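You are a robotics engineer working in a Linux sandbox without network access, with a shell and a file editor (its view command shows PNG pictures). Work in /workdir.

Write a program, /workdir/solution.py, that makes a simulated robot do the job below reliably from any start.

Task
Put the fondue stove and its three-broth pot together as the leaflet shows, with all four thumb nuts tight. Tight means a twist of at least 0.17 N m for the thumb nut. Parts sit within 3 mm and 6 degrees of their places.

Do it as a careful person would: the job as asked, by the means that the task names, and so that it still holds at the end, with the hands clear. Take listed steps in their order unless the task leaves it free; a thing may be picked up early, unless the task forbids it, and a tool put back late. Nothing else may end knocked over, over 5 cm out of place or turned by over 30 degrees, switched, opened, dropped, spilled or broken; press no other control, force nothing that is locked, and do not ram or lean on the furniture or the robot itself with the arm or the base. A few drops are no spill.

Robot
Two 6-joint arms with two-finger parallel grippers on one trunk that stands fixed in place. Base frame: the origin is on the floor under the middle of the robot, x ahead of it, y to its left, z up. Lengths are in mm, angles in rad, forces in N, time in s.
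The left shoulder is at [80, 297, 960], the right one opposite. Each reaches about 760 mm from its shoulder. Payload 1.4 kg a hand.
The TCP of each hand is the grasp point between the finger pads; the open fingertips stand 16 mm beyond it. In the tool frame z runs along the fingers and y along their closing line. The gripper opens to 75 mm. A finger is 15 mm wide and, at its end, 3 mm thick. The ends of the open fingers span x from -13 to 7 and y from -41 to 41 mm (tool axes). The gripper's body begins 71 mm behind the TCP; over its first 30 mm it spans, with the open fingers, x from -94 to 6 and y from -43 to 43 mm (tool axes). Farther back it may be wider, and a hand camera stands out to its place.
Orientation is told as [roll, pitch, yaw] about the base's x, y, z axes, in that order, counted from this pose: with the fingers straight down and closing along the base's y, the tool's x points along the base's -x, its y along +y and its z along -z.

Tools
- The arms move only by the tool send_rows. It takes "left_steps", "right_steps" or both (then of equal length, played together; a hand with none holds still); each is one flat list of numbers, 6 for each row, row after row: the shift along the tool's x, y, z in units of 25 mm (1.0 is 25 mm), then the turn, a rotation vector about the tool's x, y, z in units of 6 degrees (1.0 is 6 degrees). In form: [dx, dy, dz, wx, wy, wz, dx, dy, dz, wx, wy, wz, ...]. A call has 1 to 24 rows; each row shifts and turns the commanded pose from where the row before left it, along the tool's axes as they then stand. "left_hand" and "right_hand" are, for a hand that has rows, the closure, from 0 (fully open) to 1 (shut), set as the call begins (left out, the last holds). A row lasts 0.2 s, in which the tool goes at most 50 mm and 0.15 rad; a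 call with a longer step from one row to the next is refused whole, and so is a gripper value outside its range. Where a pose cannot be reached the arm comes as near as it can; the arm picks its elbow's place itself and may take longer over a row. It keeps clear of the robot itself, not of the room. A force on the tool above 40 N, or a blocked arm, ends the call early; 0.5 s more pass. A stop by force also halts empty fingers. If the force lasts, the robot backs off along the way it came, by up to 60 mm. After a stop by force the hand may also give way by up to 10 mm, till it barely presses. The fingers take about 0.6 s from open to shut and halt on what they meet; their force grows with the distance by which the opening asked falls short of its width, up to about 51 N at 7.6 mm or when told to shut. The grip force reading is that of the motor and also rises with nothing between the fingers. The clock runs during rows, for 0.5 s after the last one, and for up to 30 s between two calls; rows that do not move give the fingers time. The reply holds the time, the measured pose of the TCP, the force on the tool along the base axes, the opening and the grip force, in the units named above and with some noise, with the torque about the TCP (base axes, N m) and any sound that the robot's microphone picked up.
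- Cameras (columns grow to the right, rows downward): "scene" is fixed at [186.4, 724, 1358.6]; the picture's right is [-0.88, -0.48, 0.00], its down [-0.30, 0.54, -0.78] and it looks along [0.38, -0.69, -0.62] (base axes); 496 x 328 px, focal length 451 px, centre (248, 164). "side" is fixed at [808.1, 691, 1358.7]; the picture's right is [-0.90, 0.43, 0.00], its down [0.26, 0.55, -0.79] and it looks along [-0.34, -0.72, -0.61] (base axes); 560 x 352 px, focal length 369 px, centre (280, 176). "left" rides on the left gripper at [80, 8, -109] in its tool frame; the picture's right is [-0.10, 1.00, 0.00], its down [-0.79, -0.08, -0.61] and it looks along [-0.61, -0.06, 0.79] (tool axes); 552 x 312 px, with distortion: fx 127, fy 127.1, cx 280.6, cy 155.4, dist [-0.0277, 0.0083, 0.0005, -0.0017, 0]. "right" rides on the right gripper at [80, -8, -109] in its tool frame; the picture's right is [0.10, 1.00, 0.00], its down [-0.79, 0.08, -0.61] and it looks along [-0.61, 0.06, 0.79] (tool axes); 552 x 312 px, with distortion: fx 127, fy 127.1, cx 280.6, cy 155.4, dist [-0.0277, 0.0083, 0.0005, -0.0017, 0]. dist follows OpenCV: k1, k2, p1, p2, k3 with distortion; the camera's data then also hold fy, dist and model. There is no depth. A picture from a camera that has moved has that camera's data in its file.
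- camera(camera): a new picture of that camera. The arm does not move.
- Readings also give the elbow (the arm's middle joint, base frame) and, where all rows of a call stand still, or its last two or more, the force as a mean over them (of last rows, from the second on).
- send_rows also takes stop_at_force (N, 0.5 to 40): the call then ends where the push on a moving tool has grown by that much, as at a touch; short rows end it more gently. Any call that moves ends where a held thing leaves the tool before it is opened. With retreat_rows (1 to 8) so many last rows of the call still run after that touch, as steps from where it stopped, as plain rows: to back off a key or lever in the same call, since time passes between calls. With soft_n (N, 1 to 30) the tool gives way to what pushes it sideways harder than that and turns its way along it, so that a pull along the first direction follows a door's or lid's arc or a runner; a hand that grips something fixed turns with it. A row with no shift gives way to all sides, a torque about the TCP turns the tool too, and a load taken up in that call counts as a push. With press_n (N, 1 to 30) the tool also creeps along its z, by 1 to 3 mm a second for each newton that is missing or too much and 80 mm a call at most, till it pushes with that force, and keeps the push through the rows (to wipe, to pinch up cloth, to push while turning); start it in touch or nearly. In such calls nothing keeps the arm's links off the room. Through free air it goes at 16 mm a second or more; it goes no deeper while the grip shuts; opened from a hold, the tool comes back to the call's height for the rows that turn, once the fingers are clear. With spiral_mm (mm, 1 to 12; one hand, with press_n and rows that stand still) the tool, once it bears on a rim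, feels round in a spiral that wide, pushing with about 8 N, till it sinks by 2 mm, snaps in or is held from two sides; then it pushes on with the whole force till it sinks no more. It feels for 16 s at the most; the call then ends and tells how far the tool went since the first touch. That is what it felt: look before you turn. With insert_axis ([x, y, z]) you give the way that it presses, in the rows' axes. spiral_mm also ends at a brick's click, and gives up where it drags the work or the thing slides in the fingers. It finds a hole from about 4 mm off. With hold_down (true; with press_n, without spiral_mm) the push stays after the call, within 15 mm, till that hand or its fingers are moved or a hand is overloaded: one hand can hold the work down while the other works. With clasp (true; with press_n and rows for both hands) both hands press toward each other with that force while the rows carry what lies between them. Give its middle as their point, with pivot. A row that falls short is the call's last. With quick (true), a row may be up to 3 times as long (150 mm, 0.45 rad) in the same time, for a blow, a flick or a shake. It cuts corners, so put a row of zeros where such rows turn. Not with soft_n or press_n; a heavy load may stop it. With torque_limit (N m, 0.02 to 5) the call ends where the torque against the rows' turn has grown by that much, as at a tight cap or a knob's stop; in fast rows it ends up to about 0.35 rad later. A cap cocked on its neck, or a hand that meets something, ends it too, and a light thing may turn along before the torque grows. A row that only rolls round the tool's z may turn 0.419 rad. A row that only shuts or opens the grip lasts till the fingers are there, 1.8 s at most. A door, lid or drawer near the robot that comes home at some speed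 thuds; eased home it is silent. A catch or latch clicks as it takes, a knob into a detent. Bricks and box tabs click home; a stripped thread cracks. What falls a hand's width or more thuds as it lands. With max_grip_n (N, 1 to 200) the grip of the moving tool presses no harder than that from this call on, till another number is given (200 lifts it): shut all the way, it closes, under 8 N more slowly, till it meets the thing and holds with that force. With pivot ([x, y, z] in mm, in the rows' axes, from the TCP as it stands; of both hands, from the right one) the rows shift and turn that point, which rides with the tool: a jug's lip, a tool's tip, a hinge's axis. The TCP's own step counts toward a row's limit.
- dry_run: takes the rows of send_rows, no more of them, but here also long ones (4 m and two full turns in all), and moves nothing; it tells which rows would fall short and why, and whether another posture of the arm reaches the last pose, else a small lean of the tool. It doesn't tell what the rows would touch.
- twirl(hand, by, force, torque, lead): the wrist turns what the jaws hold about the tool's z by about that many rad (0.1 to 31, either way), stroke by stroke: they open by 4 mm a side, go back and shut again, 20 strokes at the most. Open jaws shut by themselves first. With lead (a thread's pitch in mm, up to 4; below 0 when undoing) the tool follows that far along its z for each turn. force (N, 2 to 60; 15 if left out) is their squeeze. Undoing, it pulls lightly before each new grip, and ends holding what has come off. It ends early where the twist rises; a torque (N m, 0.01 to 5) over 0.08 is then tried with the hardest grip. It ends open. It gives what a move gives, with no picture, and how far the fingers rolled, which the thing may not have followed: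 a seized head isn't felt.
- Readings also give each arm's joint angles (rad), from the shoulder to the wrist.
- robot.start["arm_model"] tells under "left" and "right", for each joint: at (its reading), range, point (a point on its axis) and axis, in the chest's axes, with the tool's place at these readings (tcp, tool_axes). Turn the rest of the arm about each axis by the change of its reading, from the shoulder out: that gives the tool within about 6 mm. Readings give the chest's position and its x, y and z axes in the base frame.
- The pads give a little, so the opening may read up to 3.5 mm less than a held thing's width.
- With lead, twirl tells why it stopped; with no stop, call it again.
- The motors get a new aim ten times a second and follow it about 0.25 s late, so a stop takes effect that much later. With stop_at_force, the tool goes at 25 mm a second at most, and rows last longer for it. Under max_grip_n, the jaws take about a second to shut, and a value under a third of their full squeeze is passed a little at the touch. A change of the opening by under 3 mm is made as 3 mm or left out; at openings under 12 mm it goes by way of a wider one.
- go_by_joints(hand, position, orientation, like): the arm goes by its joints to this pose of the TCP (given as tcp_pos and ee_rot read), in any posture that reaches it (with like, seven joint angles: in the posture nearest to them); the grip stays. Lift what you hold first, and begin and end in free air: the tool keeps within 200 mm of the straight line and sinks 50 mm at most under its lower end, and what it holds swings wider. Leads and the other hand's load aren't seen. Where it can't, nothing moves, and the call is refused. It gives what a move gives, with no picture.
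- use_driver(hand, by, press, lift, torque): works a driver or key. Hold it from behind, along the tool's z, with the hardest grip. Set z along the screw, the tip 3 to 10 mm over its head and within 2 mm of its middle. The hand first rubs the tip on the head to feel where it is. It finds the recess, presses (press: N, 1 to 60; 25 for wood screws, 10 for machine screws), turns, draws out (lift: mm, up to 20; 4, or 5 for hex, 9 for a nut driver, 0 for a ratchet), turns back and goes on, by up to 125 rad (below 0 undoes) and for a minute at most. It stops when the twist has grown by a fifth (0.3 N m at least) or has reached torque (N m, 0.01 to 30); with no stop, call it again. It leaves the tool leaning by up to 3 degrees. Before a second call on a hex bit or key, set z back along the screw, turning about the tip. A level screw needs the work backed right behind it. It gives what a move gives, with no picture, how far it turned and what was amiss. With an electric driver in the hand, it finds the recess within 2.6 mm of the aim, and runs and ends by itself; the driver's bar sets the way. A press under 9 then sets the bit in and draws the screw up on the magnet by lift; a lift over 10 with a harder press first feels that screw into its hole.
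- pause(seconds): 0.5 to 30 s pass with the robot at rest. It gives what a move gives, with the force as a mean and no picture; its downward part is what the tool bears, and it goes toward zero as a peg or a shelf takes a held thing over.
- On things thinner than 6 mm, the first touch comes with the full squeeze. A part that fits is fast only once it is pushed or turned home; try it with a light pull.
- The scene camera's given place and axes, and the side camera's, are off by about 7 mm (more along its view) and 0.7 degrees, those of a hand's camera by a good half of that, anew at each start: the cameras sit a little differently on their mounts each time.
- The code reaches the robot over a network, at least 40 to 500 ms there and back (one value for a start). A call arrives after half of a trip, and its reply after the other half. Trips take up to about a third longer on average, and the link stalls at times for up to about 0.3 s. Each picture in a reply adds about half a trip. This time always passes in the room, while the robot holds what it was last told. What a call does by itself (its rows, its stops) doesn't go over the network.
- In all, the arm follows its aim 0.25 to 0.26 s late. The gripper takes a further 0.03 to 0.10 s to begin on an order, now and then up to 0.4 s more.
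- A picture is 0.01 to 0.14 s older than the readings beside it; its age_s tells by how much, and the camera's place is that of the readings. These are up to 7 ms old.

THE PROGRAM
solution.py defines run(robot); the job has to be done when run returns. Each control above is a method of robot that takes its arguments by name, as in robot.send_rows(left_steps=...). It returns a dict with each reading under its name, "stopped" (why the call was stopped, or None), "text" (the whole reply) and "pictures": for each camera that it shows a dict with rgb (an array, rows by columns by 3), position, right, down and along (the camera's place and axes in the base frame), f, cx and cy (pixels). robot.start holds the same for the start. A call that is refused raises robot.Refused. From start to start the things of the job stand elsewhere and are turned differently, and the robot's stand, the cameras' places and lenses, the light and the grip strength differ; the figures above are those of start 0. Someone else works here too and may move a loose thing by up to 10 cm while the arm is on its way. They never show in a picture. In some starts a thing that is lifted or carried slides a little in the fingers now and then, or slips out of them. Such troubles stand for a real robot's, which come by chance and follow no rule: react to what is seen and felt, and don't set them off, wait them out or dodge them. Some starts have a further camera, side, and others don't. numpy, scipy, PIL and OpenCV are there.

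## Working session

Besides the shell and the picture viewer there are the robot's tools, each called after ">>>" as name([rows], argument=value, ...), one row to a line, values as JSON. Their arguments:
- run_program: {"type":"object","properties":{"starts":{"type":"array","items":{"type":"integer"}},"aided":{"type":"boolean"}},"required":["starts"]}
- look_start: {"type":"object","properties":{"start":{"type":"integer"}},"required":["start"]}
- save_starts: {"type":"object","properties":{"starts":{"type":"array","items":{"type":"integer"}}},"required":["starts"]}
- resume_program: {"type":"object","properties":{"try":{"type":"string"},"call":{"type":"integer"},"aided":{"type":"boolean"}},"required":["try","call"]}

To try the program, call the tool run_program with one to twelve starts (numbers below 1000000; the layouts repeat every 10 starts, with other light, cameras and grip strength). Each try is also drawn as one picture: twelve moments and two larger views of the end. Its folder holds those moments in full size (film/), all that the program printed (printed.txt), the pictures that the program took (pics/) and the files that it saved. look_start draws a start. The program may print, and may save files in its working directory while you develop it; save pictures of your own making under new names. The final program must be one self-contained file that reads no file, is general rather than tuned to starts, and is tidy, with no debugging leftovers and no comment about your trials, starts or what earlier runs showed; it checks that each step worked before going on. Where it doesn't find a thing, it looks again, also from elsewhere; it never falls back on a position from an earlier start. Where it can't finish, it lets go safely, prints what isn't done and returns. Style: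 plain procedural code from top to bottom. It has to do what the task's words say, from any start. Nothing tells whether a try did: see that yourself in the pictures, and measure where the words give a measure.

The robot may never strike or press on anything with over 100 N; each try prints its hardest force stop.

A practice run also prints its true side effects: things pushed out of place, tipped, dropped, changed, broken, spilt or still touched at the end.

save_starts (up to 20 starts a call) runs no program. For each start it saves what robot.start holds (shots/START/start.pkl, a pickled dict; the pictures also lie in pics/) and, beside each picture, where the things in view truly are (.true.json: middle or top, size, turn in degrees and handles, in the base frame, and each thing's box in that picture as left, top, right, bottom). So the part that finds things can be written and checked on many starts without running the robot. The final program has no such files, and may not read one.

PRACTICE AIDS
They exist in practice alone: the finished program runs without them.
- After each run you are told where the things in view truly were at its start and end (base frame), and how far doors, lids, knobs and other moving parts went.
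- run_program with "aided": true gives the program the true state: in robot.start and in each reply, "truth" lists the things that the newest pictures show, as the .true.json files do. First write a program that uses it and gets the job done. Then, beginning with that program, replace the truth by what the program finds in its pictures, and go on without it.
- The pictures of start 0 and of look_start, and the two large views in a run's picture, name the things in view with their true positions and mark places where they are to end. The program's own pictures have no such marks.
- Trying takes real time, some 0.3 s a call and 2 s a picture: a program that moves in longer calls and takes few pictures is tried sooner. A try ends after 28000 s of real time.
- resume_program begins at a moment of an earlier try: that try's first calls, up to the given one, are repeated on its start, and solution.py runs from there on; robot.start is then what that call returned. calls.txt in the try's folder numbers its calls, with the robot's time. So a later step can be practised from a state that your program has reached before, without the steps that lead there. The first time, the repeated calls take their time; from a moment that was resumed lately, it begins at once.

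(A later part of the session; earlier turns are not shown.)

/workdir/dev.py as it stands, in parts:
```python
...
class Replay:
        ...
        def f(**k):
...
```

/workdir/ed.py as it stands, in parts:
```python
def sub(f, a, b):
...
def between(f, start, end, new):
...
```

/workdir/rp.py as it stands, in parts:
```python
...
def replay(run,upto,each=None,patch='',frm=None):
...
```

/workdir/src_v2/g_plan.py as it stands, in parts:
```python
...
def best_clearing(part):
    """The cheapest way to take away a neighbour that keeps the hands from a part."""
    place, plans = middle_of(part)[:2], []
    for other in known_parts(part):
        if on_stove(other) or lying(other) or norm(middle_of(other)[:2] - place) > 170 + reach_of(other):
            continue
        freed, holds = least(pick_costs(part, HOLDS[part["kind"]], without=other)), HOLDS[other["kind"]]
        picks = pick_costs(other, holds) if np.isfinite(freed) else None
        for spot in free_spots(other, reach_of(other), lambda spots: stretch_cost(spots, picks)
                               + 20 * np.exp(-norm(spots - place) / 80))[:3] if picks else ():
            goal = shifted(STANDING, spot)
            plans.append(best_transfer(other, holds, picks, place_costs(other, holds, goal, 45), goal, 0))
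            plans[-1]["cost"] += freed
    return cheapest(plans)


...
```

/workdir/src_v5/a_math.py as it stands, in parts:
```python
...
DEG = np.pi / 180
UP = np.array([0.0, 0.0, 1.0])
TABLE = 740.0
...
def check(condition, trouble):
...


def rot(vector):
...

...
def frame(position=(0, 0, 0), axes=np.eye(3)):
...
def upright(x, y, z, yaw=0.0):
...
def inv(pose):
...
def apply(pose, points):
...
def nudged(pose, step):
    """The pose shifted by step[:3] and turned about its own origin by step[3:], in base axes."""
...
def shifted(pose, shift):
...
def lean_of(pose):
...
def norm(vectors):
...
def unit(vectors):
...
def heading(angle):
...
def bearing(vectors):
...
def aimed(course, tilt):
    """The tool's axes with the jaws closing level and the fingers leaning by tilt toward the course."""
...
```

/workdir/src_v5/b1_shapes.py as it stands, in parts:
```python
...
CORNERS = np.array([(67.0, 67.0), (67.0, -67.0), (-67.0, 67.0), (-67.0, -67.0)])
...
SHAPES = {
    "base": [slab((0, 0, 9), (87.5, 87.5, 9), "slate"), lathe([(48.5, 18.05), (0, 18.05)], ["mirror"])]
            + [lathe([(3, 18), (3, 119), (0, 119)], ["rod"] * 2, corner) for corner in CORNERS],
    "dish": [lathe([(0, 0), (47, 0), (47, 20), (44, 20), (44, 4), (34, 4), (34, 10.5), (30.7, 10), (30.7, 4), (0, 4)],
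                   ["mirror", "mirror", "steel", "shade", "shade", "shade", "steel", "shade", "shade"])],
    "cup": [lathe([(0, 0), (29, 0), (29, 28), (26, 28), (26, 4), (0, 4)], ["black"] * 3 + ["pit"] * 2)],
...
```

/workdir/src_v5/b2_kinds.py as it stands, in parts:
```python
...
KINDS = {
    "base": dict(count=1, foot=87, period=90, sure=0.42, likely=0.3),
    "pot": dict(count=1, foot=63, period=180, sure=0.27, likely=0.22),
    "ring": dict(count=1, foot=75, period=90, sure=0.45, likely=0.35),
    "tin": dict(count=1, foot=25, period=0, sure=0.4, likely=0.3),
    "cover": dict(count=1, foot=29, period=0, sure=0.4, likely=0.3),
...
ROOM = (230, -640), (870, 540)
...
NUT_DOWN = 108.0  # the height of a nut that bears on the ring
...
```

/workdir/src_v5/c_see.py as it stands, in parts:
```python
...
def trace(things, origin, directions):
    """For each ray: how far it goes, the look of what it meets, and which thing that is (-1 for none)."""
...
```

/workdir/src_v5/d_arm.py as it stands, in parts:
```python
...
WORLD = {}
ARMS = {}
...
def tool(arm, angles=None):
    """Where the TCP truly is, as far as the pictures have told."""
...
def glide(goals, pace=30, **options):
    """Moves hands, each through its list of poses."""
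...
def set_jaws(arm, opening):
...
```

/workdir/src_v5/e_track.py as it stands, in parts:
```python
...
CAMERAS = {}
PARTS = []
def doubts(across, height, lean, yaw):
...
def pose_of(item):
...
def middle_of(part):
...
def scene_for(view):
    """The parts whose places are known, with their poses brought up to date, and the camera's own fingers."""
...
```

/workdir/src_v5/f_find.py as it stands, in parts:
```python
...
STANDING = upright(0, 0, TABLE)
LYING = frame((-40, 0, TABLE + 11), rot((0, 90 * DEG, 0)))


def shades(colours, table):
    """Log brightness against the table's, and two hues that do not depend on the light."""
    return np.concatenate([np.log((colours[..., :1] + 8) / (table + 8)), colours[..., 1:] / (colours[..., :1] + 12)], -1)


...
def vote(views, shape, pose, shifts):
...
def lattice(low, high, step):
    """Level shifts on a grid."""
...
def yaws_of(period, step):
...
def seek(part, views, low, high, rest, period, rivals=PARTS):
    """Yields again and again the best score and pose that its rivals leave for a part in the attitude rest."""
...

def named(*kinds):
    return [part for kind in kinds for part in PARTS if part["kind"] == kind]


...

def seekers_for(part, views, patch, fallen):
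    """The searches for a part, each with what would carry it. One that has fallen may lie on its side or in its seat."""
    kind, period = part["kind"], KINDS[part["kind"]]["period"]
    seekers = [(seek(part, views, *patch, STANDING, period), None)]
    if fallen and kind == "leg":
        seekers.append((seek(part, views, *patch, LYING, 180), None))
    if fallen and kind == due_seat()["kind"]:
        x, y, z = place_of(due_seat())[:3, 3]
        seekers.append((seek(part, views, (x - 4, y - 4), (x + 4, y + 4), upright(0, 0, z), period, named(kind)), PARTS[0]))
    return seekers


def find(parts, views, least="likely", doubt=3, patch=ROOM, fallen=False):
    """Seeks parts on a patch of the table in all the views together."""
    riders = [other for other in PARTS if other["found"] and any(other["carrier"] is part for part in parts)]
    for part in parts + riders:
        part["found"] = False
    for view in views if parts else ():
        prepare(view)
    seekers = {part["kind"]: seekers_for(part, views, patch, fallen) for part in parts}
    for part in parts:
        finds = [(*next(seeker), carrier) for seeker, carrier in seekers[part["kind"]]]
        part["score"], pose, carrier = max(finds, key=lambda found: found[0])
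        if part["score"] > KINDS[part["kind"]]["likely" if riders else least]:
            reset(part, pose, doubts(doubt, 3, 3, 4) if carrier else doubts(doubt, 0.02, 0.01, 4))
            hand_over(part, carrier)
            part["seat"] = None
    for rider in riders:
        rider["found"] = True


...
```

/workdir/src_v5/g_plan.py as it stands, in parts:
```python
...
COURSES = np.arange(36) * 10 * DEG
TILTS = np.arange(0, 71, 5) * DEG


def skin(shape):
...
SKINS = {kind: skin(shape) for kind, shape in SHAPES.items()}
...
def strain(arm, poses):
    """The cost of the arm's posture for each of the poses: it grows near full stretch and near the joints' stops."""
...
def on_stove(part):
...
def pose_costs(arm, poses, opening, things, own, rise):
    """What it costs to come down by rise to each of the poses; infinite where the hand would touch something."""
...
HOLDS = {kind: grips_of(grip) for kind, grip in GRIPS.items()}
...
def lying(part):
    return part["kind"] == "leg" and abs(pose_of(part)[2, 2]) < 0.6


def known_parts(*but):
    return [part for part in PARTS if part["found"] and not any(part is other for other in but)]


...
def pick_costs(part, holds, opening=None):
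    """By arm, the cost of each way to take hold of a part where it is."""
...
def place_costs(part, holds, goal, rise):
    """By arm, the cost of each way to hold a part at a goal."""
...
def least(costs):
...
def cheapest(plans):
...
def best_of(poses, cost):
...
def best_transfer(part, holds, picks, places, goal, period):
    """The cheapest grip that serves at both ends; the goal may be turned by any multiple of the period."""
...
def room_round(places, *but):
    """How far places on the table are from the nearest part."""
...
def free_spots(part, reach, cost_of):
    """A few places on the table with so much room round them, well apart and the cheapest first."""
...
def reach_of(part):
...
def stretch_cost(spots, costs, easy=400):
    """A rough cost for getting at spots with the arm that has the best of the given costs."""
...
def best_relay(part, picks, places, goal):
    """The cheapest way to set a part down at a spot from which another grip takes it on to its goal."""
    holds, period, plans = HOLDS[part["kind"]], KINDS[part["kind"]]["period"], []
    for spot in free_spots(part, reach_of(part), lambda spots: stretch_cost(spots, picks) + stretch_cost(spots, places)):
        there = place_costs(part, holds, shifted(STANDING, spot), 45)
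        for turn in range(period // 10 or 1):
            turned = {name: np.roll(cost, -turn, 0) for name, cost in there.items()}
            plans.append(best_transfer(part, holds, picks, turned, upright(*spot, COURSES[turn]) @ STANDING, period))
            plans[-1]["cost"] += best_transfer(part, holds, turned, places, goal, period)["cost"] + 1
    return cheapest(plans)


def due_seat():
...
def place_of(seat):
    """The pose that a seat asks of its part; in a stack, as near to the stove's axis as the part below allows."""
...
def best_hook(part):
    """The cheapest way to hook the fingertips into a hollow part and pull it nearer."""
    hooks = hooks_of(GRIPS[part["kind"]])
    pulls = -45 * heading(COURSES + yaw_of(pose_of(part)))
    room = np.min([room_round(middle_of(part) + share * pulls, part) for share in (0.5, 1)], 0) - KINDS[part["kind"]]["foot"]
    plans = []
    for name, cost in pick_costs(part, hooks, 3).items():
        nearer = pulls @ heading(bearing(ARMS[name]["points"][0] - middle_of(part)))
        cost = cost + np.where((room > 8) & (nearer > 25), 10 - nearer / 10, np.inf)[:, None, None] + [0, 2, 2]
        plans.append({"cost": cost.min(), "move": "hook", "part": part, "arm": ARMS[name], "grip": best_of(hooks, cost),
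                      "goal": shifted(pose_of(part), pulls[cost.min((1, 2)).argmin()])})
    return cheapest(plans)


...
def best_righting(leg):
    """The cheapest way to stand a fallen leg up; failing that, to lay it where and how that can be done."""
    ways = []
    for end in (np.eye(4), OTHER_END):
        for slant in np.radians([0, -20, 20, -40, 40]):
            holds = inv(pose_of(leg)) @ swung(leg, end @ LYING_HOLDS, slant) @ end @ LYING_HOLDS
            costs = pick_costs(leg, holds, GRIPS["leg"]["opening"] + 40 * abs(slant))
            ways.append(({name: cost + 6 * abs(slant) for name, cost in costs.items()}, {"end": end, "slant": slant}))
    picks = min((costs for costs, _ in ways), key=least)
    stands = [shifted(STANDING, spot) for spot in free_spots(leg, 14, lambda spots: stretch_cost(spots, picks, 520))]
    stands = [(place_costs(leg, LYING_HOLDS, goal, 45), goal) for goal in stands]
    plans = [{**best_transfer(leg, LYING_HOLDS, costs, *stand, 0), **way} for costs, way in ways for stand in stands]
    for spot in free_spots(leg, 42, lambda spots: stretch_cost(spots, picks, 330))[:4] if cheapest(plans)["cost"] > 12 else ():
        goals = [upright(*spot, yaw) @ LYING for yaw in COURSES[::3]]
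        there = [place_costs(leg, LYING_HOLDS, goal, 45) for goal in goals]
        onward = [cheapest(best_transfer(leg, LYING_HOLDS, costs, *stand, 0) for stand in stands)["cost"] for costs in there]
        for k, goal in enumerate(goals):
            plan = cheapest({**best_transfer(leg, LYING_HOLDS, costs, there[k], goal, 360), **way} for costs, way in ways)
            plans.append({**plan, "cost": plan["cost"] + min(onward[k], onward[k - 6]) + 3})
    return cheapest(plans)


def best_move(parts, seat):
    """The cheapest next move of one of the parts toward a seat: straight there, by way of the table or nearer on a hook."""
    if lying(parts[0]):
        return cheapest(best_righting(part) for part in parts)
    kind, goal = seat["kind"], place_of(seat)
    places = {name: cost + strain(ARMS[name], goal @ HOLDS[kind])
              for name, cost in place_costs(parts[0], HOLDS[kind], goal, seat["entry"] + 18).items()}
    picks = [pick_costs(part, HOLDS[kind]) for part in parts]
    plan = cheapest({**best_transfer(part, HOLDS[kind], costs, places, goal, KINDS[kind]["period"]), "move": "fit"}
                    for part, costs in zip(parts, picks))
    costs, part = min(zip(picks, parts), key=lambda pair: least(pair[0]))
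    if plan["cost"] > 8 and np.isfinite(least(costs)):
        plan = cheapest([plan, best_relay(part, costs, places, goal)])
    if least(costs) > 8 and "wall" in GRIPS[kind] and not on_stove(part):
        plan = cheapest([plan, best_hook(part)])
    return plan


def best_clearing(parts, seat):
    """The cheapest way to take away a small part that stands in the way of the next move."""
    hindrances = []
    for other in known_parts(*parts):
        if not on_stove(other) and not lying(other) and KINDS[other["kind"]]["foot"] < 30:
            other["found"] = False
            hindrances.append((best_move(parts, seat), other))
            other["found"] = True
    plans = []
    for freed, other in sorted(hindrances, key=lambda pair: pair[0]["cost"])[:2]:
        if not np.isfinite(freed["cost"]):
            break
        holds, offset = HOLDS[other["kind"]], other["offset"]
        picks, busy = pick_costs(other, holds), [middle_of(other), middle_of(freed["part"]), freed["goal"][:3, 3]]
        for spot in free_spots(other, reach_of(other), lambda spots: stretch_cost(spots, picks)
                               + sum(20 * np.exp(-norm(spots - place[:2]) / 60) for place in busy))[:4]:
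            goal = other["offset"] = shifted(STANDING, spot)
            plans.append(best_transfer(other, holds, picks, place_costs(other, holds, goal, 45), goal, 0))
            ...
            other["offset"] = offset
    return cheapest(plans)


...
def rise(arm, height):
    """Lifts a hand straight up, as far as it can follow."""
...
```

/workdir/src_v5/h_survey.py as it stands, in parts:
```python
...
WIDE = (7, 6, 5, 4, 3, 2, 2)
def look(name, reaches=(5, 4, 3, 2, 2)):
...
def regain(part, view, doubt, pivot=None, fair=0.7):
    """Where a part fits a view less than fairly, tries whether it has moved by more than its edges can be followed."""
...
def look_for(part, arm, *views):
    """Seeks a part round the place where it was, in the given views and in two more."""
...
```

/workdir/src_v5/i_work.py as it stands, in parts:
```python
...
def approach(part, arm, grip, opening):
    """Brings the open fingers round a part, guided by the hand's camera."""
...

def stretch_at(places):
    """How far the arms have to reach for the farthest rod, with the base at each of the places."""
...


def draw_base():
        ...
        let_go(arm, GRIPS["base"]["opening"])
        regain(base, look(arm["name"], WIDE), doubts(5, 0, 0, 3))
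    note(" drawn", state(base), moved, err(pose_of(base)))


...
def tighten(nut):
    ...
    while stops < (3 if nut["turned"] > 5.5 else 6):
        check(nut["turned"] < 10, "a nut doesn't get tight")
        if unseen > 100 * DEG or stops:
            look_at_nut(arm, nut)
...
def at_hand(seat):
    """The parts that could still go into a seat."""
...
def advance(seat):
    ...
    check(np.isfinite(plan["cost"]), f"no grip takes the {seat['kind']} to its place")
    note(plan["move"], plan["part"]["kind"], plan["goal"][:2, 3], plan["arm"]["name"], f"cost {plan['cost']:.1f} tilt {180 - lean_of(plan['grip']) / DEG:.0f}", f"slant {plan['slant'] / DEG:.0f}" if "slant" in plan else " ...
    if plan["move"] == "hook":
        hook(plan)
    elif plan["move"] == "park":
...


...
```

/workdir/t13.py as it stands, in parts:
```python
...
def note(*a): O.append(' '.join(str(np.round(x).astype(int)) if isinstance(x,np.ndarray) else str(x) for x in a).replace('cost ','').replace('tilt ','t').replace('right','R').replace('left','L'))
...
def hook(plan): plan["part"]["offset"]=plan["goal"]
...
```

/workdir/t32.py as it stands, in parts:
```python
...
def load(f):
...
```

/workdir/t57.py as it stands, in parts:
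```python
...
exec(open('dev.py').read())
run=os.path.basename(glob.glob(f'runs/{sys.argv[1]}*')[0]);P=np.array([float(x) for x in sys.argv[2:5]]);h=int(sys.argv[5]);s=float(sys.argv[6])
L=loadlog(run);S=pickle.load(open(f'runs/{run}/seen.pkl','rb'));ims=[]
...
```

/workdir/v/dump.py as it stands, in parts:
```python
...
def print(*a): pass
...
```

```bash
cd /workdir; export OMP_NUM_THREADS=1 OPENBLAS_NUM_THREADS=1; cat > t58.py <<'E'
exec(open('rp.py').read())
import numpy as np
class Stop(BaseException): pass
replay('022_start83',563,patch='''
_adv=advance
def advance(seat):
    if R.n>=561: raise SystemExit(563)
    _adv(seat)
''')
print(R.n)
pickle.dump(({k: v for k, v in WORLD.items() if k not in ('robot', 'reply')}, ARMS, CAMERAS, PARTS),open('v/s83_561.pkl','wb'))
seat=due_seat();parts=at_hand(seat)
print([(p['kind'],middle_of(p).round().tolist()) for p in PARTS if not p['seat']])
kind, goal = seat["kind"], place_of(seat)
places = {name: cost + strain(ARMS[name], goal @ HOLDS[kind]) for name, cost in place_costs(parts[0], HOLDS[kind], goal, seat["entry"] + 18).items()}
for n,c in places.items(): print(n,'place by tilt',c.min((0,2)))
for p in parts:
    pk=pick_costs(p,HOLDS[kind])
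    for n,c in pk.items(): print(middle_of(p).round(),n,c.min((0,2)))
    print(' relay',best_relay(p,pk,places,goal)['cost'] if np.isfinite(least(pk)) else None)
E
python3 t58.py
```

```text
Trouble with the nut: a part slipped out of the right hand
561
[('base', [615.0, -101.0, 749.0]), ('pot', [721.0, -338.0, 785.0]), ('guard', [512.0, -282.0, 752.0]), ('nut', [525.0, 172.0, 747.0]), ('nut', [545.0, 26.0, 746.0]), ('nut', [527.0, 25.0, 746.0]), ('nut', [625.0, 310.0, 747.0]), ('divider', [515.0, -458.0, 822.0])]
left place by tilt [inf inf inf inf inf inf inf inf inf inf inf inf 9.3 4.3 2.6]
right place by tilt [inf inf inf inf inf inf inf inf inf inf inf 7.3 inf inf 9.9]
[525. 172. 747.] left [1.1 1.1 1.1 0.6 0.4 0.4 0.4 0.4 0.5 0.7 1.3 inf inf inf inf]
[525. 172. 747.] right [inf inf inf inf inf inf inf inf inf 6.1 3.1 inf inf inf inf]
 relay inf
[545.  26. 746.] left [inf inf inf inf inf inf inf inf inf inf  9. inf inf inf inf]
[545.  26. 746.] right [inf inf inf inf inf inf inf inf inf inf 9.3 inf inf inf inf]
 relay inf
[527.  25. 746.] left [ inf  inf  inf  inf 11.   8.5  7.6  7.4  6.7  4.   3.8  inf  inf  inf  inf]
[527.  25. 746.] right [ inf  inf  inf  inf  inf 11.   8.2  7.5  6.8  5.1  3.9  inf  inf  inf  inf]
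 relay inf
[625. 310. 747.] left [inf inf inf inf 7.7 2.3 0.9 0.5 0.5 0.7 1.3 inf inf inf inf]
[625. 310. 747.] right [inf inf inf inf inf inf inf inf inf inf inf inf inf inf inf]
 relay inf
```

```bash
cd /workdir; export OMP_NUM_THREADS=1 OPENBLAS_NUM_THREADS=1; grep -h "draw base\|drawn" runs/02[012]*/notes.txt | cut -c1-110 | head -0; for d in runs/02[012]*; do echo "$d $(grep -h 'draw base' $d/notes.txt | cut -d' ' -f4-6,11-12| tr '\n' ' ') | $(grep -h ' fit \| park ' $d/notes.txt | awk '{for(i=1;i<=NF;i++) if($i=="cost" && $(i+1)>7) printf "%s-%s %s/%s; ",$2,$3,$(i+1),$(i+3)}') | $(grep -h tighten $d/notes.txt | awk '{printf "%s/%s/%s ",$5,$7,$9}')"; done | cut -c6-250
```

```text
020_start43 709 [656.7 -94.7 [-42. -9.  | fit-dish 8.8/50;  | 50/70/9.8 40/65/11.2 40/70/12.2 40/70/13.2 40/45/9.2 90/40/4.9 120/25/3.9 
020_start48 668 [607.3 -52. [-42. 9.  | park-leg 10.4/45; fit-dish 7.3/50;  | 50/50/7.5 90/45/6.2 120/25/3.9 120/20/3.5 
021_start50  |  | 50/50/11.0 90/45/8.1 100/35/5.2 120/20/4.6 
021_start51 650 [602. 12. [-42. -6.  |  | 60/45/9.6 60/45/11.4 100/30/4.8 90/30/5.2 
021_start52 695 [651.3 12. [-33. -12.  | fit-dish 10.0/50; fit-nut 8.4/50; park-nut 13.8/20; fit-nut 12.5/50; fit-pot 8.9/55;  | 40/65/15.6 30/60/16.6 100/40/5.9 80/40/6.7 100/40/6.2 
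021_start53 706 [654. -96. [-39. -18.  | park-tin 13.3/35; park-dish 11.5/50; fit-tin 7.1/55; fit-leg 7.7/65; fit-ring 13.0/50; fit-nut 11.5/50;  | 40/70/17.4 50/70/17.6 40/45/14.2 100/45/6.8 110/35/5.3 
021_start54 665 [606. -86.7 [-27. -30.  | park-dish 7.4/45;  | 40/50/12.0 70/45/8.8 110/35/6.1 120/25/4.9 
021_start55 636 [594. -156. [-36. -21.  |  | 70/45/8.7 90/45/7.4 120/25/5.0 120/20/4.5 
021_start56  |  | 90/45/7.7 70/45/8.1 100/35/6.5 110/25/4.7 110/20/4.4 
021_start57 657 [595.3 -53.3 [-36. 21.  | fit-dish 11.0/50;  | 40/50/12.0 70/45/9.1 100/35/5.2 100/25/4.8 
021_start58 668 [607.3 -52. [-42. 9.  | park-leg 11.8/50; fit-dish 11.2/50;  | 40/50/12.7 70/45/9.1 110/40/5.5 120/25/4.8 
021_start59  |  | 80/45/7.5 80/45/8.4 110/40/6.1 120/25/5.0 
021_start62 695 [650. 14.7 [-30. -15.  | fit-dish 9.4/50; fit-nut 9.5/50; park-nut 13.5/20; fit-nut 12.3/50; park-pot 8.4/55;  | 40/65/16.0 30/60/16.7 100/40/5.9 100/45/6.3 
021_start67 659 [596.7 -54.7 [-36. 21.  | fit-dish 10.4/50;  | 50/50/11.8 70/45/9.3 100/35/5.3 100/30/4.9 
022_start70  |  | 50/50/11.2 70/45/8.2 100/35/5.2 120/20/4.6 
022_start71 649 [602. 8. [-39. -9.  |  | 60/45/10.2 60/45/11.5 100/30/4.9 120/25/5.0 120/40/5.6 120/20/6.1 120/45/6.7 120/40/7.0 120/15/7.1 100/45/7.1 
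022_start72 694 [650. 13.3 [-30. -12.  | fit-dish 9.6/50; fit-nut 8.6/50; park-nut 14.7/20; fit-nut 13.7/50; fit-pot 8.3/55;  | 40/65/15.6 40/65/16.6 30/65/16.9 100/40/5.9 100/40/6.2 
022_start73 708 [656.7 -97.3 [-42. -9.  | park-tin 9.8/35; park-dish 9.6/50;  | 
022_start74 668 [608.7 -85.3 [-30. -30.  | park-dish 7.5/45;  | 40/50/12.1 80/45/9.0 110/35/6.1 120/25/4.7 
022_start75 636 [594. -157.3 [-36. -21.  |  | 70/45/8.9 90/45/7.4 120/25/5.1 120/20/4.5 
022_start76  |  | 90/45/7.8 110/40/6.3 110/25/4.6 110/20/4.4 
022_start77 659 [596.7 -54.7 [-36. 21.  | fit-dish 10.9/50;  | 40/50/12.3 70/45/9.1 90/30/5.3 100/25/4.8 
022_start78 669 [608.7 -53.3 [-42. 9.  | park-leg 12.0/50; fit-dish 11.3/50;  | 40/50/12.8 70/45/9.1 90/35/5.6 100/25/5.0 
022_start79  |  | 80/45/7.5 110/40/6.2 120/25/5.1 120/15/4.4 
022_start80  |  | 50/50/11.1 70/45/8.1 100/35/5.1 120/20/4.6 
022_start83 707 [655.3 -97.3 [-42. -9.  | park-cover 12.7/35; park-dish 11.7/50; fit-leg 8.0/65; fit-ring 11.2/50; park-nut 15.5/20; fit-nut 15.1/50;  | 
```

```bash
cd /workdir; cat src/a_math.py | grep -A2 "^def " | grep -v "^--" | cut -c1-150 | head -90; sed -n 1,46p src/b0_solids.py | grep -A1 "^def \|^[A-Z]" | cut -c1-150; grep -A14 "^def trace" src/c_see.py | cut -c1-150
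```

```text
def check(condition, trouble):
    if not condition:
        raise RuntimeError(trouble)
def rot(vector):
    vector = np.array(vector, float)
    return Rotation.from_rotvec(vector.reshape(-1, 3)).as_matrix().reshape(vector.shape + (3,))
def rotvec(matrix):
    return Rotation.from_matrix(matrix[..., :3, :3]).as_rotvec()

def frame(position=(0, 0, 0), axes=np.eye(3)):
    position = np.asarray(position, float)
    pose = np.zeros(np.broadcast_shapes(position.shape[:-1], axes.shape[:-2]) + (4, 4))
def squared(axes):
    u, _, vt = np.linalg.svd(np.column_stack(axes))
    return u @ vt
def upright(x, y, z, yaw=0.0):
    return frame((x, y, z), rot(UP * yaw))

def inv(pose):
    return np.linalg.inv(pose)

def apply(pose, points):
    return np.asarray(points, float) @ pose[:3, :3].T + pose[:3, 3]

def nudged(pose, step):
    """The pose shifted by step[:3] and turned about its own origin by step[3:], in base axes."""
    return frame(pose[..., :3, 3] + step[..., :3], rot(step[..., 3:]) @ pose[..., :3, :3])
def gap(pose, other):
    """The step that nudges other onto pose."""
    turn = pose[..., :3, :3] @ np.swapaxes(other[..., :3, :3], -1, -2)
def shifted(pose, shift):
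    return frame(pose[..., :3, 3] + shift, pose[..., :3, :3])

def skew(vector):
    return np.cross(np.eye(3), vector)

def adjoint(pose):
    """Takes a small shift and turn in a pose's own axes to the same motion about the base frame's origin."""
    axes = pose[:3, :3]
def yaw_of(pose):
    return np.arctan2(pose[1, 0] - pose[0, 1], pose[0, 0] + pose[1, 1])

def lean_of(pose):
    return np.arccos(np.clip(pose[..., 2, 2], -1, 1))

def wrap(angle, period=2 * np.pi):
    return (angle + period / 2) % period - period / 2

def norm(vectors):
    return np.linalg.norm(vectors, axis=-1)

def unit(vectors):
    return vectors / np.maximum(norm(vectors), 1e-9)[..., None]

def heading(angle):
    return np.stack([np.cos(angle), np.sin(angle), np.zeros_like(angle, float)], -1)

def bearing(vectors):
    return np.arctan2(vectors[..., 1], vectors[..., 0])

def aimed(course, tilt):
    """The tool's axes with the jaws closing level and the fingers leaning by tilt toward the course."""
    course, tilt = np.broadcast_arrays(course, tilt)
LOOKS = {"unknown": ((100, 100, 100), (9, 9, 9)), "blind": ((100, 100, 100), (9, 9, 9)),
         "mirror": ((105, 105, 112), (0.9, 0.07, 0.09)), "rod": ((105, 105, 112), (0.9, 0.07, 0.09)),
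--
LOOK = {name: k for k, name in enumerate(LOOKS)}
VAGUE = np.arange(len(LOOKS)) < 4
COLOURS, SPREADS = np.array(list(LOOKS.values())).swapaxes(0, 1)

--
def lathe(profile, looks, at=(0, 0)):
    """A turned solid: its profile of (radius, height) runs outward below and upward outside."""
--
def block(corners, look):
    """A convex solid round its corners."""
--
def slab(middle, half, look, yaw=0.0):
    signs = np.array([(x, y, z) for x in (-1, 1) for y in (-1, 1) for z in (-1, 1)])
def trace(things, origin, directions):
    """For each ray: how far it goes, the look of what it meets, and which thing that is (-1 for none)."""
    with np.errstate(all="ignore"):
        depth = np.where(directions[:, 2] < -1e-3, (TABLE - 0.3 - origin[2]) / directions[:, 2], np.inf)
        look = np.where(depth < 900, LOOK["table"], LOOK["unknown"])
        owner = np.full(len(directions), -1)
        for k, thing in enumerate(things):
            o, d = apply(inv(thing["pose"]), origin), directions @ thing["pose"][:3, :3]
            for solid in thing["shape"]:
                towards = solid["middle"] - o
                near = np.flatnonzero(towards @ towards - np.maximum(d @ towards, 0) ** 2 < solid["reach"] ** 2)
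                if len(near):
                    t, looks = (hit_lathe if "profile" in solid else hit_block)(solid, o, d[near])
                    first = t < depth[near]
                    near = near[first]
```

```bash
cd /workdir
cat t13.py | head -50; cat ed.py; cat x2.py | head -40
```

```text
import re,traceback as _tb
exec(open('dev.py').read())
O=[]
def err(P): return P[:2,3]
def print_(*a): pass
def note(*a): O.append(' '.join(str(np.round(x).astype(int)) if isinstance(x,np.ndarray) else str(x) for x in a).replace('cost ','').replace('tilt ','t').replace('right','R').replace('left','L'))
def elbow(arm,P): return solve(arm,P)[0][2]/DEG
def pick(plan):
    O[-1]+=' e%.0f/%.0f'%(elbow(plan['arm'],pose_of(plan['part'])@plan['grip']),elbow(plan['arm'],plan['goal']@plan['grip']))
    plan['arm']['load_']=plan['part']
def put(arm,seat): arm['load_'].update(carrier=PARTS[0],offset=seat['offset'].copy(),seat=seat)
def set_down(arm,spot): arm['load_'].update(offset=spot)
def hook(plan): plan["part"]["offset"]=plan["goal"]
def tighten(nut):
    p=best_strokes(nut);O.append(f"[{p['arm']['name'][0]} span {p['span']/DEG:.0f} t{np.arccos(-p['grip'][2,2])/DEG:.0f} c{p['cost']:.1f} e{min(elbow(p['arm'],P) for P in arc(nut,p['grip'],0,p['span'],.1)+[turning_pose(nut)@p['grip']]):.0f}]" if np.isfinite(p['cost']) else '[NONE]')
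def free_hands(): pass
def search(): pass
def review(): pass
def grasp(part,arm,grip,op):
    part['offset']=shifted(part['offset'],np.array([float(x) for x in O[-1].split('[')[-1][:-1].split()]));raise RuntimeError('')
def setup(i):
    L=loadlog(f'007_start1{i}');g=views_of(L);next(g);O.clear()
    for k,P in truth(i): PARTS.append(enlist(dict(kind=k,shape=SHAPES[k],carrier=None,offset=P,found=True,seat=None),np.zeros(6)))
    pts=np.concatenate([apply(pose_of(p),SKINS[p['kind']]) for p in PARTS]);WORLD.update(patch=(pts.min(0),pts.max(0)),hull=ConvexHull(pts[:,:2]).equations)
    WORLD.update(seats=list_seats(), tried=[], draws=0, first_place=pose_of(PARTS[0])[:3, 3])
    if len(named('nut'))<4: WORLD['seats'].pop(13)
if __name__=='__main__':
  for i in map(int,sys.argv[1:]):
    t0=time.time();setup(i);_p=print;print=print_;assemble();print=_p
    print(i,'| '.join(re.sub(r'^fit (\w\w\w)\w* \[.*?\]',r'\1',o) for o in O),f'{time.time()-t0:.0f}s',flush=True)
def sub(f, a, b):
    f='src/'+f+'.py' if '.' not in f else f
    s = open(f).read(); assert s.count(a) == 1, (f, a, s.count(a)); open(f, 'w').write(s.replace(a, b))
def between(f, start, end, new):
    f='src/'+f+'.py' if '.' not in f else f
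    s = open(f).read(); i = s.index(start); j = s.index(end, i) if end else len(s); open(f, 'w').write(s[:i] + new + s[j:])
def truth_of(word):
    T = next((r["truth"] for n, k, r in _LOG[::-1] if r.get("truth")), [])
    return [(np.round(t["centre"]).tolist(), round(t.get("tilt", 0))) for t in T if word in t["name"]]

def curve(nut):
    for rep in range(4):
        WORLD["tried"].clear(); plan = best_strokes(nut); arm, grip, name = plan["arm"], plan["grip"], plan["arm"]["name"]
        travel(arm, shifted(pose_of(nut) @ grip, UP * 30), 38)
        look_at_stove(arm, 2)
        glide({name: [pose_of(nut) @ upright(0, 0, 1.5) @ grip]}, pace=10); settle(arm, pose_of(nut) @ upright(0, 0, 1.5) @ grip, 1.5, 2)
        set_jaws(arm, 0); before = tool(arm); poses = arc(nut, grip, 0, plan["span"], 12 * DEG); out = [f"0:{WORLD['reply'][name + '_moment'][2]:.2f}"]
        for pose in poses:
            glide({name: [pose]}, pace=12, free=False)
            r = WORLD["robot"].pause(seconds=0.5)
            out.append(f"{-gap(tool(arm), before)[5] / DEG:.0f}:{r[name + '_moment'][2]:.2f}" + ("!" + (r["text"] + WORLD["reply"]["text"]).split("crack")[0][-20:] if "crack" in r["text"] + WORLD["reply"]["text"] else ""))
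        set_jaws(arm, 38); r = WORLD["robot"].pause(seconds=0.5)
        note("CURVE", " ".join(out), "open", r[name + "_moment"][2])
        rise(arm, 30); look_at_stove(arm, 6)
        note(" after", err(pose_of(PARTS[0]))[[0, 1, 5]], err(nut["offset"])[:3])

def flip(nut):
    holds = HOLDS["nut"]; picks = pick_costs(nut, holds); plans = []
    for spot in free_spots(nut, 25, lambda s: stretch_cost(s, picks, 450))[:4]:
        for lean in (125, 135, 145):
          for k, t in enumerate(TILTS):
            if t < 44 * DEG: continue
            rel = frame((0, 0, TABLE + 19), rot((0, lean * DEG, 0))) @ frame((0, 0, -6.5))
            goals = np.array([upright(*spot, c) @ rel for c in COURSES])
            for name, arm in ARMS.items():
                cost = pose_costs(arm, goals @ holds[0, k, 0], 42, known_parts(nut), nut, 45); c = picks[name][:, k, 0].argmin()
                plans.append(dict(cost=cost.min() + picks[name][c, k, 0] - lean / 10, part=nut, arm=arm, grip=holds[c, k, 0], goal=goals[cost.argmin()] @ upright(0, 0, 0, -COURSES[c]), lean=lean))
    plan = cheapest(plans); arm = plan["arm"]; note("flip", plan["cost"], plan["lean"])
    pick(plan); travel(arm, held_at(nut, plan["goal"], 30)); glide({arm["name"]: [held_at(nut, plan["goal"], 2)]}, pace=10)
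    set_jaws(arm, 42); free_hands(); note("TRUTH", truth_of("nut"))

def only(part, seat):
    others = [p for p in named(part["kind"]) if p is not part and not p["seat"]]
    for p in others: p["seat"] = {"x": 1}
    done = fill(seat)
    for p in others: p["seat"] = None
```

```bash
cd /workdir; export OMP_NUM_THREADS=1 OPENBLAS_NUM_THREADS=1; python3 - <<'E'
exec(open('ed.py').read())
sub('f_find','LYING = frame((-40, 0, TABLE + 11), rot((0, 90 * DEG, 0)))','LYING = {kind: frame((-half, 0, TABLE + radius), rot((0, 90 * DEG, 0))) for kind, half, radius in (("leg", 40, 11), ("nut", 6.5, 12.5))}')
sub('f_find','''    if fallen and kind == "leg":
        seekers.append((seek(part, views, *patch, LYING, 180), None))''','''    if fallen and kind in LYING:
        seekers.append((seek(part, views, *patch, LYING[kind], 180), None))''')
sub('g_plan','return part["kind"] == "leg" and abs(pose_of(part)[2, 2]) < 0.6','return part["kind"] in LYING and abs(pose_of(part)[2, 2]) < 0.6')
sub('g_plan','goals = [upright(*spot, yaw) @ LYING for yaw in COURSES[::3]]','goals = [upright(*spot, yaw) @ LYING["leg"] for yaw in COURSES[::3]]')
sub('g_plan','''def known_parts(*but):''','''def upside_down(part):
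    """Both faces of a nut look alike, but its thread starts at one only: the wrong way up, it slides down its rod."""
    return part["kind"] == "nut" and on_stove(part) and part["offset"][2, 3] < NUT_DOWN + 3.2


def known_parts(*but):''')
sub('g_plan','''    """The cheapest way to set a part down at a spot from which another grip takes it on to its goal."""
    holds, period, plans = HOLDS[part["kind"]], KINDS[part["kind"]]["period"], []
    for spot in free_spots(part, reach_of(part), lambda spots: stretch_cost(spots, picks) + stretch_cost(spots, places)):
''','''    """The cheapest way to set a part down at a spot from which another grip takes it on to its goal.

    A nut may also rest on the ring: up there a hand can lie flatter than on the table, and so reaches farther with it."""
    holds, period, plans = HOLDS[part["kind"]], KINDS[part["kind"]]["period"], []
    spots = free_spots(part, reach_of(part), lambda spots: stretch_cost(spots, picks) + stretch_cost(spots, places))
    if part["kind"] == "nut":
        spots += list(apply(pose_of(named("ring")[0]), 66.5 * heading(COURSES[::9])) * [1, 1, 0] + NUT_DOWN * UP)
    for spot in spots:
''')
sub('g_plan','''["cost"] + 1
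    return cheapest(plans)''','''["cost"] + 1 + RING_PREMIUM * (spot[2] > 0)
    return cheapest(plans)''')
sub('g_plan','TILTS = np.arange(0, 71, 5) * DEG\n','TILTS = np.arange(0, 71, 5) * DEG\nRING_PREMIUM = 2\n')
sub('g_plan','''        plans.append({"cost": cost.min(), "move": "hook", "part": part, "arm": ARMS[name], "grip": best_of(hooks, cost),
                      "goal": shifted(pose_of(part), pulls[cost.min((1, 2)).argmin()])})
    return cheapest(plans)
''','''        grip = best_of(hooks, cost)
        press = -5 * UP * (lean_of(grip) < 123 * DEG)
        plans.append({"cost": cost.min(), "move": "shove", "part": part, "arm": ARMS[name], "grip": grip,
                      "path": [press, press + 1.1 * pulls[cost.min((1, 2)).argmin()]]})
    return cheapest(plans)


def best_toppling(nut):
    """The cheapest way to push over a nut that stands on its rim; if that can be, so that its lower face comes on top."""
    plans = []
    for side in (1, -1):
        way = side * heading(bearing(pose_of(nut)[:3, 2]))
        poses = frame(middle_of(nut) - 19 * way + 5 * UP, aimed(COURSES[:, None], TILTS)) @ frame((-4, 0, -16))
        grips, push = inv(pose_of(nut)) @ poses, 30 * way + 4 * UP
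        extra = 3 * (1 - side) + 30 * np.exp(-room_round(middle_of(nut) + 25 * way[None], nut)[0] / 8)
        for name, cost in pick_costs(nut, grips, 3).items():
            cost = cost + pose_costs(ARMS[name], shifted(poses, push), 3, known_parts(nut), nut, 40) + extra
            plans.append({"cost": cost.min(), "move": "shove", "part": nut, "arm": ARMS[name], "grip": best_of(grips, cost), "path": [push]})
    return cheapest(plans)


def best_laying(nut):
    """The cheapest way to take a nut off its rod and stand it on its rim, with room to push it over."""
    holds = HOLDS["nut"]
    picks, plans = pick_costs(nut, holds), []
    for spot in free_spots(nut, 35, lambda spots: stretch_cost(spots, picks, 360)):
        for goal in (upright(*spot, yaw) @ LYING["nut"] for yaw in COURSES[::3]):
            places = {name: cost + 20 * np.abs((goal @ holds)[..., 2, 1]) for name, cost in place_costs(nut, holds, goal, 45).items()}
            plans.append(best_transfer(nut, holds, picks, places, goal, 0))
    return cheapest(plans)
''')
sub('g_plan','''        return cheapest(best_righting(part) for part in parts)
''','''        return cheapest(map(best_righting if seat["kind"] == "leg" else best_toppling, parts))
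    if upside_down(parts[0]):
        return best_laying(parts[0])
''')
sub('g_plan','''        picks, busy = pick_costs(other, holds), [middle_of(other), middle_of(freed["part"]), freed["goal"][:3, 3]]''','''        picks = pick_costs(other, holds)
        busy = [middle_of(other), middle_of(freed["part"]), freed.get("goal", offset)[:3, 3]]''')
between('i_work','def hook(plan):','def stretch_at','''def shove(plan):
    """Pulls a hollow part nearer, or pushes a nut over, with the shut fingertips."""
    part, arm = plan["part"], plan["arm"]
    approach(part, arm, plan["grip"], 3)
    glide({arm["name"]: [shifted(tool(arm), shift) for shift in plan["path"]]}, pace=5, free=False)
    glide({arm["name"]: [shifted(tool(arm), 40 * UP - 0.1 * plan["path"][-1])]}, pace=10, free=False)
    set_jaws(arm, 75)
    look_for(part, arm, look(arm["name"], WIDE))


''')
sub('i_work','''    if plan["move"] == "hook":
        hook(plan)''','''    if plan["move"] == "shove":
        shove(plan)''')
sub('i_work','plan["goal"][:2, 3], plan["arm"]["name"]','plan["goal"][:3, 3] if "goal" in plan else plan["path"][-1], plan["arm"]["name"]')
sub('i_work','''        regain(base, look(arm["name"], WIDE), doubts(5, 0, 0, 3))
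    note(" drawn"''','''        regain(base, look(arm["name"], WIDE), doubts(5, 0, 0, 3))
        rise(arm, 45)
    note(" drawn"''')
sub('i_work','''        check(nut["turned"] < 10, "a nut doesn't get tight")
''','''        if nut["turned"] > 10:
            nut["seat"] = None
            check(False, "a nut doesn't get tight")
''')
s=open('t13.py').read().replace('def hook(plan): plan["part"]["offset"]=plan["goal"]','def shove(plan): plan["part"]["offset"]=shifted(plan["part"]["offset"],plan["path"][-1]*[.9,.9,0])');open('t13.py','w').write(s)
E
cat > t59.py <<'E'
# laying a nut from each rod, and toppling it, in the state before the last nut
exec(open('t32.py').read().split("if __name__")[0])
for run in sys.argv[1:]:
    d=glob.glob(f'runs/{run}*')[0];fs=sorted(glob.glob(d+'/state_*.pkl'),key=lambda f:int(f.split('_')[-1][:-4]))
    load(fs[10]);WORLD['tried']=[]
    nut=named('nut')[0];o=run
    for c in CORNERS:
        t0=time.time();nut.update(carrier=PARTS[0],offset=upright(*c,108));p=best_laying(nut)
        o+=f" | {p['cost']:.1f}"
        if np.isfinite(p['cost']):
            o+=f" {p['arm']['name'][0]} t{180-lean_of(p['grip'])/DEG:.0f} roll{np.arcsin((p['goal']@p['grip'])[2,1])/DEG:.0f}"
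            nut.update(carrier=None,offset=p['goal']);q=best_toppling(nut);o+=f" > {q['cost']:.1f} {q['path'][0]@p['goal'][:3,2]:.0f}"
    print(o,f'{time.time()-t0:.0f}s',flush=True)
E
(python3 t59.py 022_start70 022_start71 022_start72 022_start83 022_start74 &  python3 t59.py 022_start75 022_start76 022_start77 022_start78 022_start79; wait)
```

```text
022_start75 | 4.7 l t70 roll-0 > 0.6 30 | 4.1 r t70 roll0 > 0.6 30 | 1.8 l t70 roll-0 > 0.6 30 | 2.1 r t65 roll0 > 0.6 30 30s
022_start70 | 4.0 l t70 roll0 > 0.6 30 | 4.4 r t65 roll0 > 0.6 30 | 2.0 l t70 roll0 > 0.6 30 | 1.9 r t65 roll-0 > 0.6 30 39s
022_start71 | 4.0 l t70 roll-0 > 0.6 30 | 4.5 r t70 roll-0 > 0.6 30 | 1.8 l t65 roll-0 > 0.6 30 | 2.0 r t65 roll-0 > 0.7 30 24s
022_start76 | 4.0 l t70 roll0 > 0.6 30 | 4.3 r t70 roll-0 > 0.8 30 | 1.9 l t65 roll0 > 0.6 30 | 2.0 r t70 roll0 > 0.8 30 30s
022_start77 | 3.9 l t70 roll-0 > 0.8 30 | 4.3 r t70 roll0 > 0.7 30 | 1.9 l t70 roll-0 > 0.8 30 | 2.0 r t70 roll0 > 0.7 30 19s
022_start72 | 4.1 l t70 roll-0 > 0.6 30 | 4.7 r t70 roll-0 > 0.6 30 | 1.9 l t65 roll-0 > 0.6 30 | 2.1 r t70 roll0 > 0.6 30 24s
022_start78 | 3.9 l t70 roll-0 > 0.6 30 | 4.5 r t65 roll0 > 1.4 30 | 1.9 l t70 roll0 > 0.6 30 | 2.3 r t65 roll-0 > 1.4 30 28s
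022_start83 | 5.1 l t70 roll-0 > 0.6 30 | 4.3 r t70 roll-0 > 0.7 30 | 1.8 l t70 roll0 > 0.6 30 | 2.1 r t65 roll-0 > 0.7 30 24s
022_start79 | 4.0 l t65 roll-0 > 0.6 30 | 3.9 r t70 roll0 > 0.8 30 | 1.9 l t70 roll0 > 0.6 30 | 2.0 r t65 roll0 > 0.8 30 26s
022_start74 | 4.5 l t70 roll-0 > 0.6 30 | 4.0 r t70 roll-0 > 0.7 30 | 1.8 l t70 roll-0 > 0.6 30 | 2.0 r t65 roll-0 > 0.7 30 24s
```

```bash
cd /workdir; export OMP_NUM_THREADS=1 OPENBLAS_NUM_THREADS=1; python3 - <<'E'
exec(open('ed.py').read())
sub('f_find','''def named(*kinds):''','''def perches(part, low, high, attitude):
    """Where a part would come to rest on the others: its poses for various leans, each with the shifts that go with it."""
    ground = lattice(low - 110, high + 110, 2) + UP * TABLE
    eye = np.r_[(low + high) / 2, 3e4]
    relief = (eye[2] - trace(scene_for({"fingers": []}), eye, unit(ground - eye))[0]).reshape(len(np.unique(ground[:, 1])), -1)
    shifts = lattice(low, high, 4)
    rows, columns = (len(np.unique(shifts[:, k])) for k in (1, 0))
    poses = frame(axes=rot(LEANS) @ attitude[:3, :3]) @ frame(-part["shape"][0]["middle"])
    heights = np.zeros((len(poses), rows, columns))
    for pose, height in zip(poses, heights):
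        for x, y, z in apply(pose, SKINS[part["kind"]]):
            np.maximum(height, relief[round(55 + y / 2)::2, round(55 + x / 2)::2][:rows, :columns] - z, out=height)
    heights = heights.reshape(len(poses), -1)
    rests = (heights < heights.min(0) + 0.7) & (heights > heights[0].min() + 2)
    return [(pose, shifts[own] + np.outer(height[own], UP)) for pose, height, own in zip(poses, heights, rests) if own.any()]


def polished(views, shape, pose):
    """The best score and pose within a few mm and degrees of a pose."""
    dice, best = np.random.default_rng(0), (0, pose)
    for scale in np.geomspace(1, 0.3, 20):
        middle = frame(apply(best[1], shape[0]["middle"]))
        pose = nudged(middle, dice.normal(size=6) * doubts(0, 0, 3, 3) * scale * (best[0] > 0)) @ inv(middle) @ best[1]
        shifts = dice.normal(size=(150, 3)) * 2 * scale
        scores = vote(views, shape, pose, shifts)
        best = max(best, (scores.max(), shifted(pose, shifts[scores.argmax()])), key=score_of)
    return best


def seek_perched(part, views, low, high, rest, period):
    """Yields the best score and pose for a part that has come to rest on others, level or aslant."""
    plain = rest is STANDING and part["kind"] != "divider"
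    shape, finds = part["shape"][:1] if plain else part["shape"], []
    for yaw in yaws_of(0 if plain else period, 15):
        for pose, shifts in perches(part, low, high, upright(0, 0, 0, yaw) @ rest):
            scores = vote(views, shape, pose, shifts)
            finds.append((scores.max(), shifted(pose, shifts[scores.argmax()])))
    finds = [polished(views, shape, pose) for _, pose in sorted(finds, key=score_of)[-5:]]
    score, pose = max(finds, key=score_of, default=(0, rest))
    turned = [pose @ upright(0, 0, 0, yaw) for yaw in yaws_of(period * plain, 4)]
    yield 0.85 * score, max(turned, key=lambda pose: vote(views, part["shape"], pose, np.zeros((1, 3))))


def score_of(found):
    return found[0]


def named(*kinds):''')
sub('f_find','max(finds, key=lambda found: found[0])','max(finds, key=score_of)')
sub('f_find','''

def shades(''','''LEANS = np.vstack([np.zeros(3)] + [lean * DEG * heading(np.linspace(0, 2 * np.pi, count, endpoint=False))
                                   for lean, count in ((5, 6), (10, 12), (16, 16), (23, 20), (31, 20))])


def shades(''')
between('f_find','def seekers_for','def find(','''def seekers_for(part, views, patch, fallen):
    """The searches for a part, each with what would carry it. One that has fallen may lie on its side, in its seat or on others."""
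    kind, period = part["kind"], KINDS[part["kind"]]["period"]
    rests = [(STANDING, period)] + [(LYING[kind], 180) for _ in range(fallen and kind in LYING)]
    seekers = [(seek(part, views, *patch, *rest), None) for rest in rests]
    if fallen and kind == due_seat()["kind"]:
        x, y, z = place_of(due_seat())[:3, 3]
        seekers.append((seek(part, views, (x - 4, y - 4), (x + 4, y + 4), upright(0, 0, z), period, named(kind)), PARTS[0]))
    if fallen and patch is not ROOM and kind != "base":
        seekers += [(seek_perched(part, views, *patch, *rest), PARTS[0]) for rest in rests]
    return seekers


''')
sub('g_plan','''    return part["kind"] == "nut" and on_stove(part) and part["offset"][2, 3] < NUT_DOWN + 3.2''','''    return part["kind"] == "nut" and on_stove(part) and norm(np.abs(part["offset"][:3, 3]) - (67, 67, NUT_DOWN - 2)) < 5.2''')
sub('f_find','''        part["score"], pose, carrier = max(finds, key=score_of)
''','''        part["score"], pose, carrier = max(finds, key=score_of)
        if fallen: note("   finds", part["kind"], *[f"{s:.2f} {apply(P, part['shape'][0]['middle']).round()} {lean_of(P) / DEG:.0f};" for s, P, _ in finds])
''')
E
cat > t60.py <<'E'
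# t60.py run upto [frm]: replay to the find_near that ends at call upto, keep its inputs in v/fn_<run>_<upto>.pkl
exec(open('rp.py').read())
import numpy as np
run=os.path.basename(glob.glob(f'runs/{sys.argv[1]}*')[0]);upto=int(sys.argv[2])
replay(run,upto+1,patch=f'''
_fn=find_near
def find_near(part,views):
    if R.n=={upto}:
        pickle.dump(({{k: v for k, v in WORLD.items() if k not in ('robot', 'reply')}}, ARMS, CAMERAS, PARTS, part, views),open('v/fn_{run}_{upto}.pkl','wb'));raise SystemExit({upto+1})
    _fn(part,views)
''')
E
cat > t61.py <<'E'
# t61.py files: find_near on kept inputs with the present code
exec(open('dev.py').read())
def note(*a): print(*a)
for f in sys.argv[1:]:
    w,a,c,p,part,views=pickle.load(open(f,'rb'));WORLD.update(w);ARMS.update(a);CAMERAS.update(c);PARTS[:]=p
    for q in PARTS: q['shape']=SHAPES[q['kind']]
    t0=time.time();print(f);find_near(part,views);print('   ->',middle_of(part).round(),f"lean {lean_of(pose_of(part))/DEG:.0f} support {part['support']:.2f} {time.time()-t0:.0f}s",flush=True)
E
grep -n "find near" runs/021_start50/notes.txt runs/021_start59/notes.txt | cut -c1-100; (python3 t60.py 021_start50 1231 >/dev/null& python3 t60.py 022_start83 555 >/dev/null; wait); ls v/fn_*
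```

```text
runs/021_start50/notes.txt:23:56   find near divider 0.55 [-1.3 1.3] lean 0
runs/021_start50/notes.txt:60:139   find near cover 0.46 [1.3 1.3] lean 0
runs/021_start50/notes.txt:125:261   find near leg 0.53 [-26.7 96.] lean 90
runs/021_start50/notes.txt:147:293   find near leg 0.53 [42.7 58.7] lean 0
runs/021_start50/notes.txt:201:409   find near ring 0.58 [10.7 25.3] lean 0
runs/021_start50/notes.txt:221:445   find near nut 0.44 [-5.3 0.] lean 0
runs/021_start50/notes.txt:496:1165   find near pot 0.22 [0. 0.] lean 0
runs/021_start50/notes.txt:530:1232   find near pot 0.12 [0. 0.] lean 3
runs/021_start59/notes.txt:176:425   find near nut 0.16 [0. 0.] lean 0
runs/021_start59/notes.txt:340:854   find near divider 0.56 [1.3 2.7] lean 0
v/fn_022_start83_555.pkl
```

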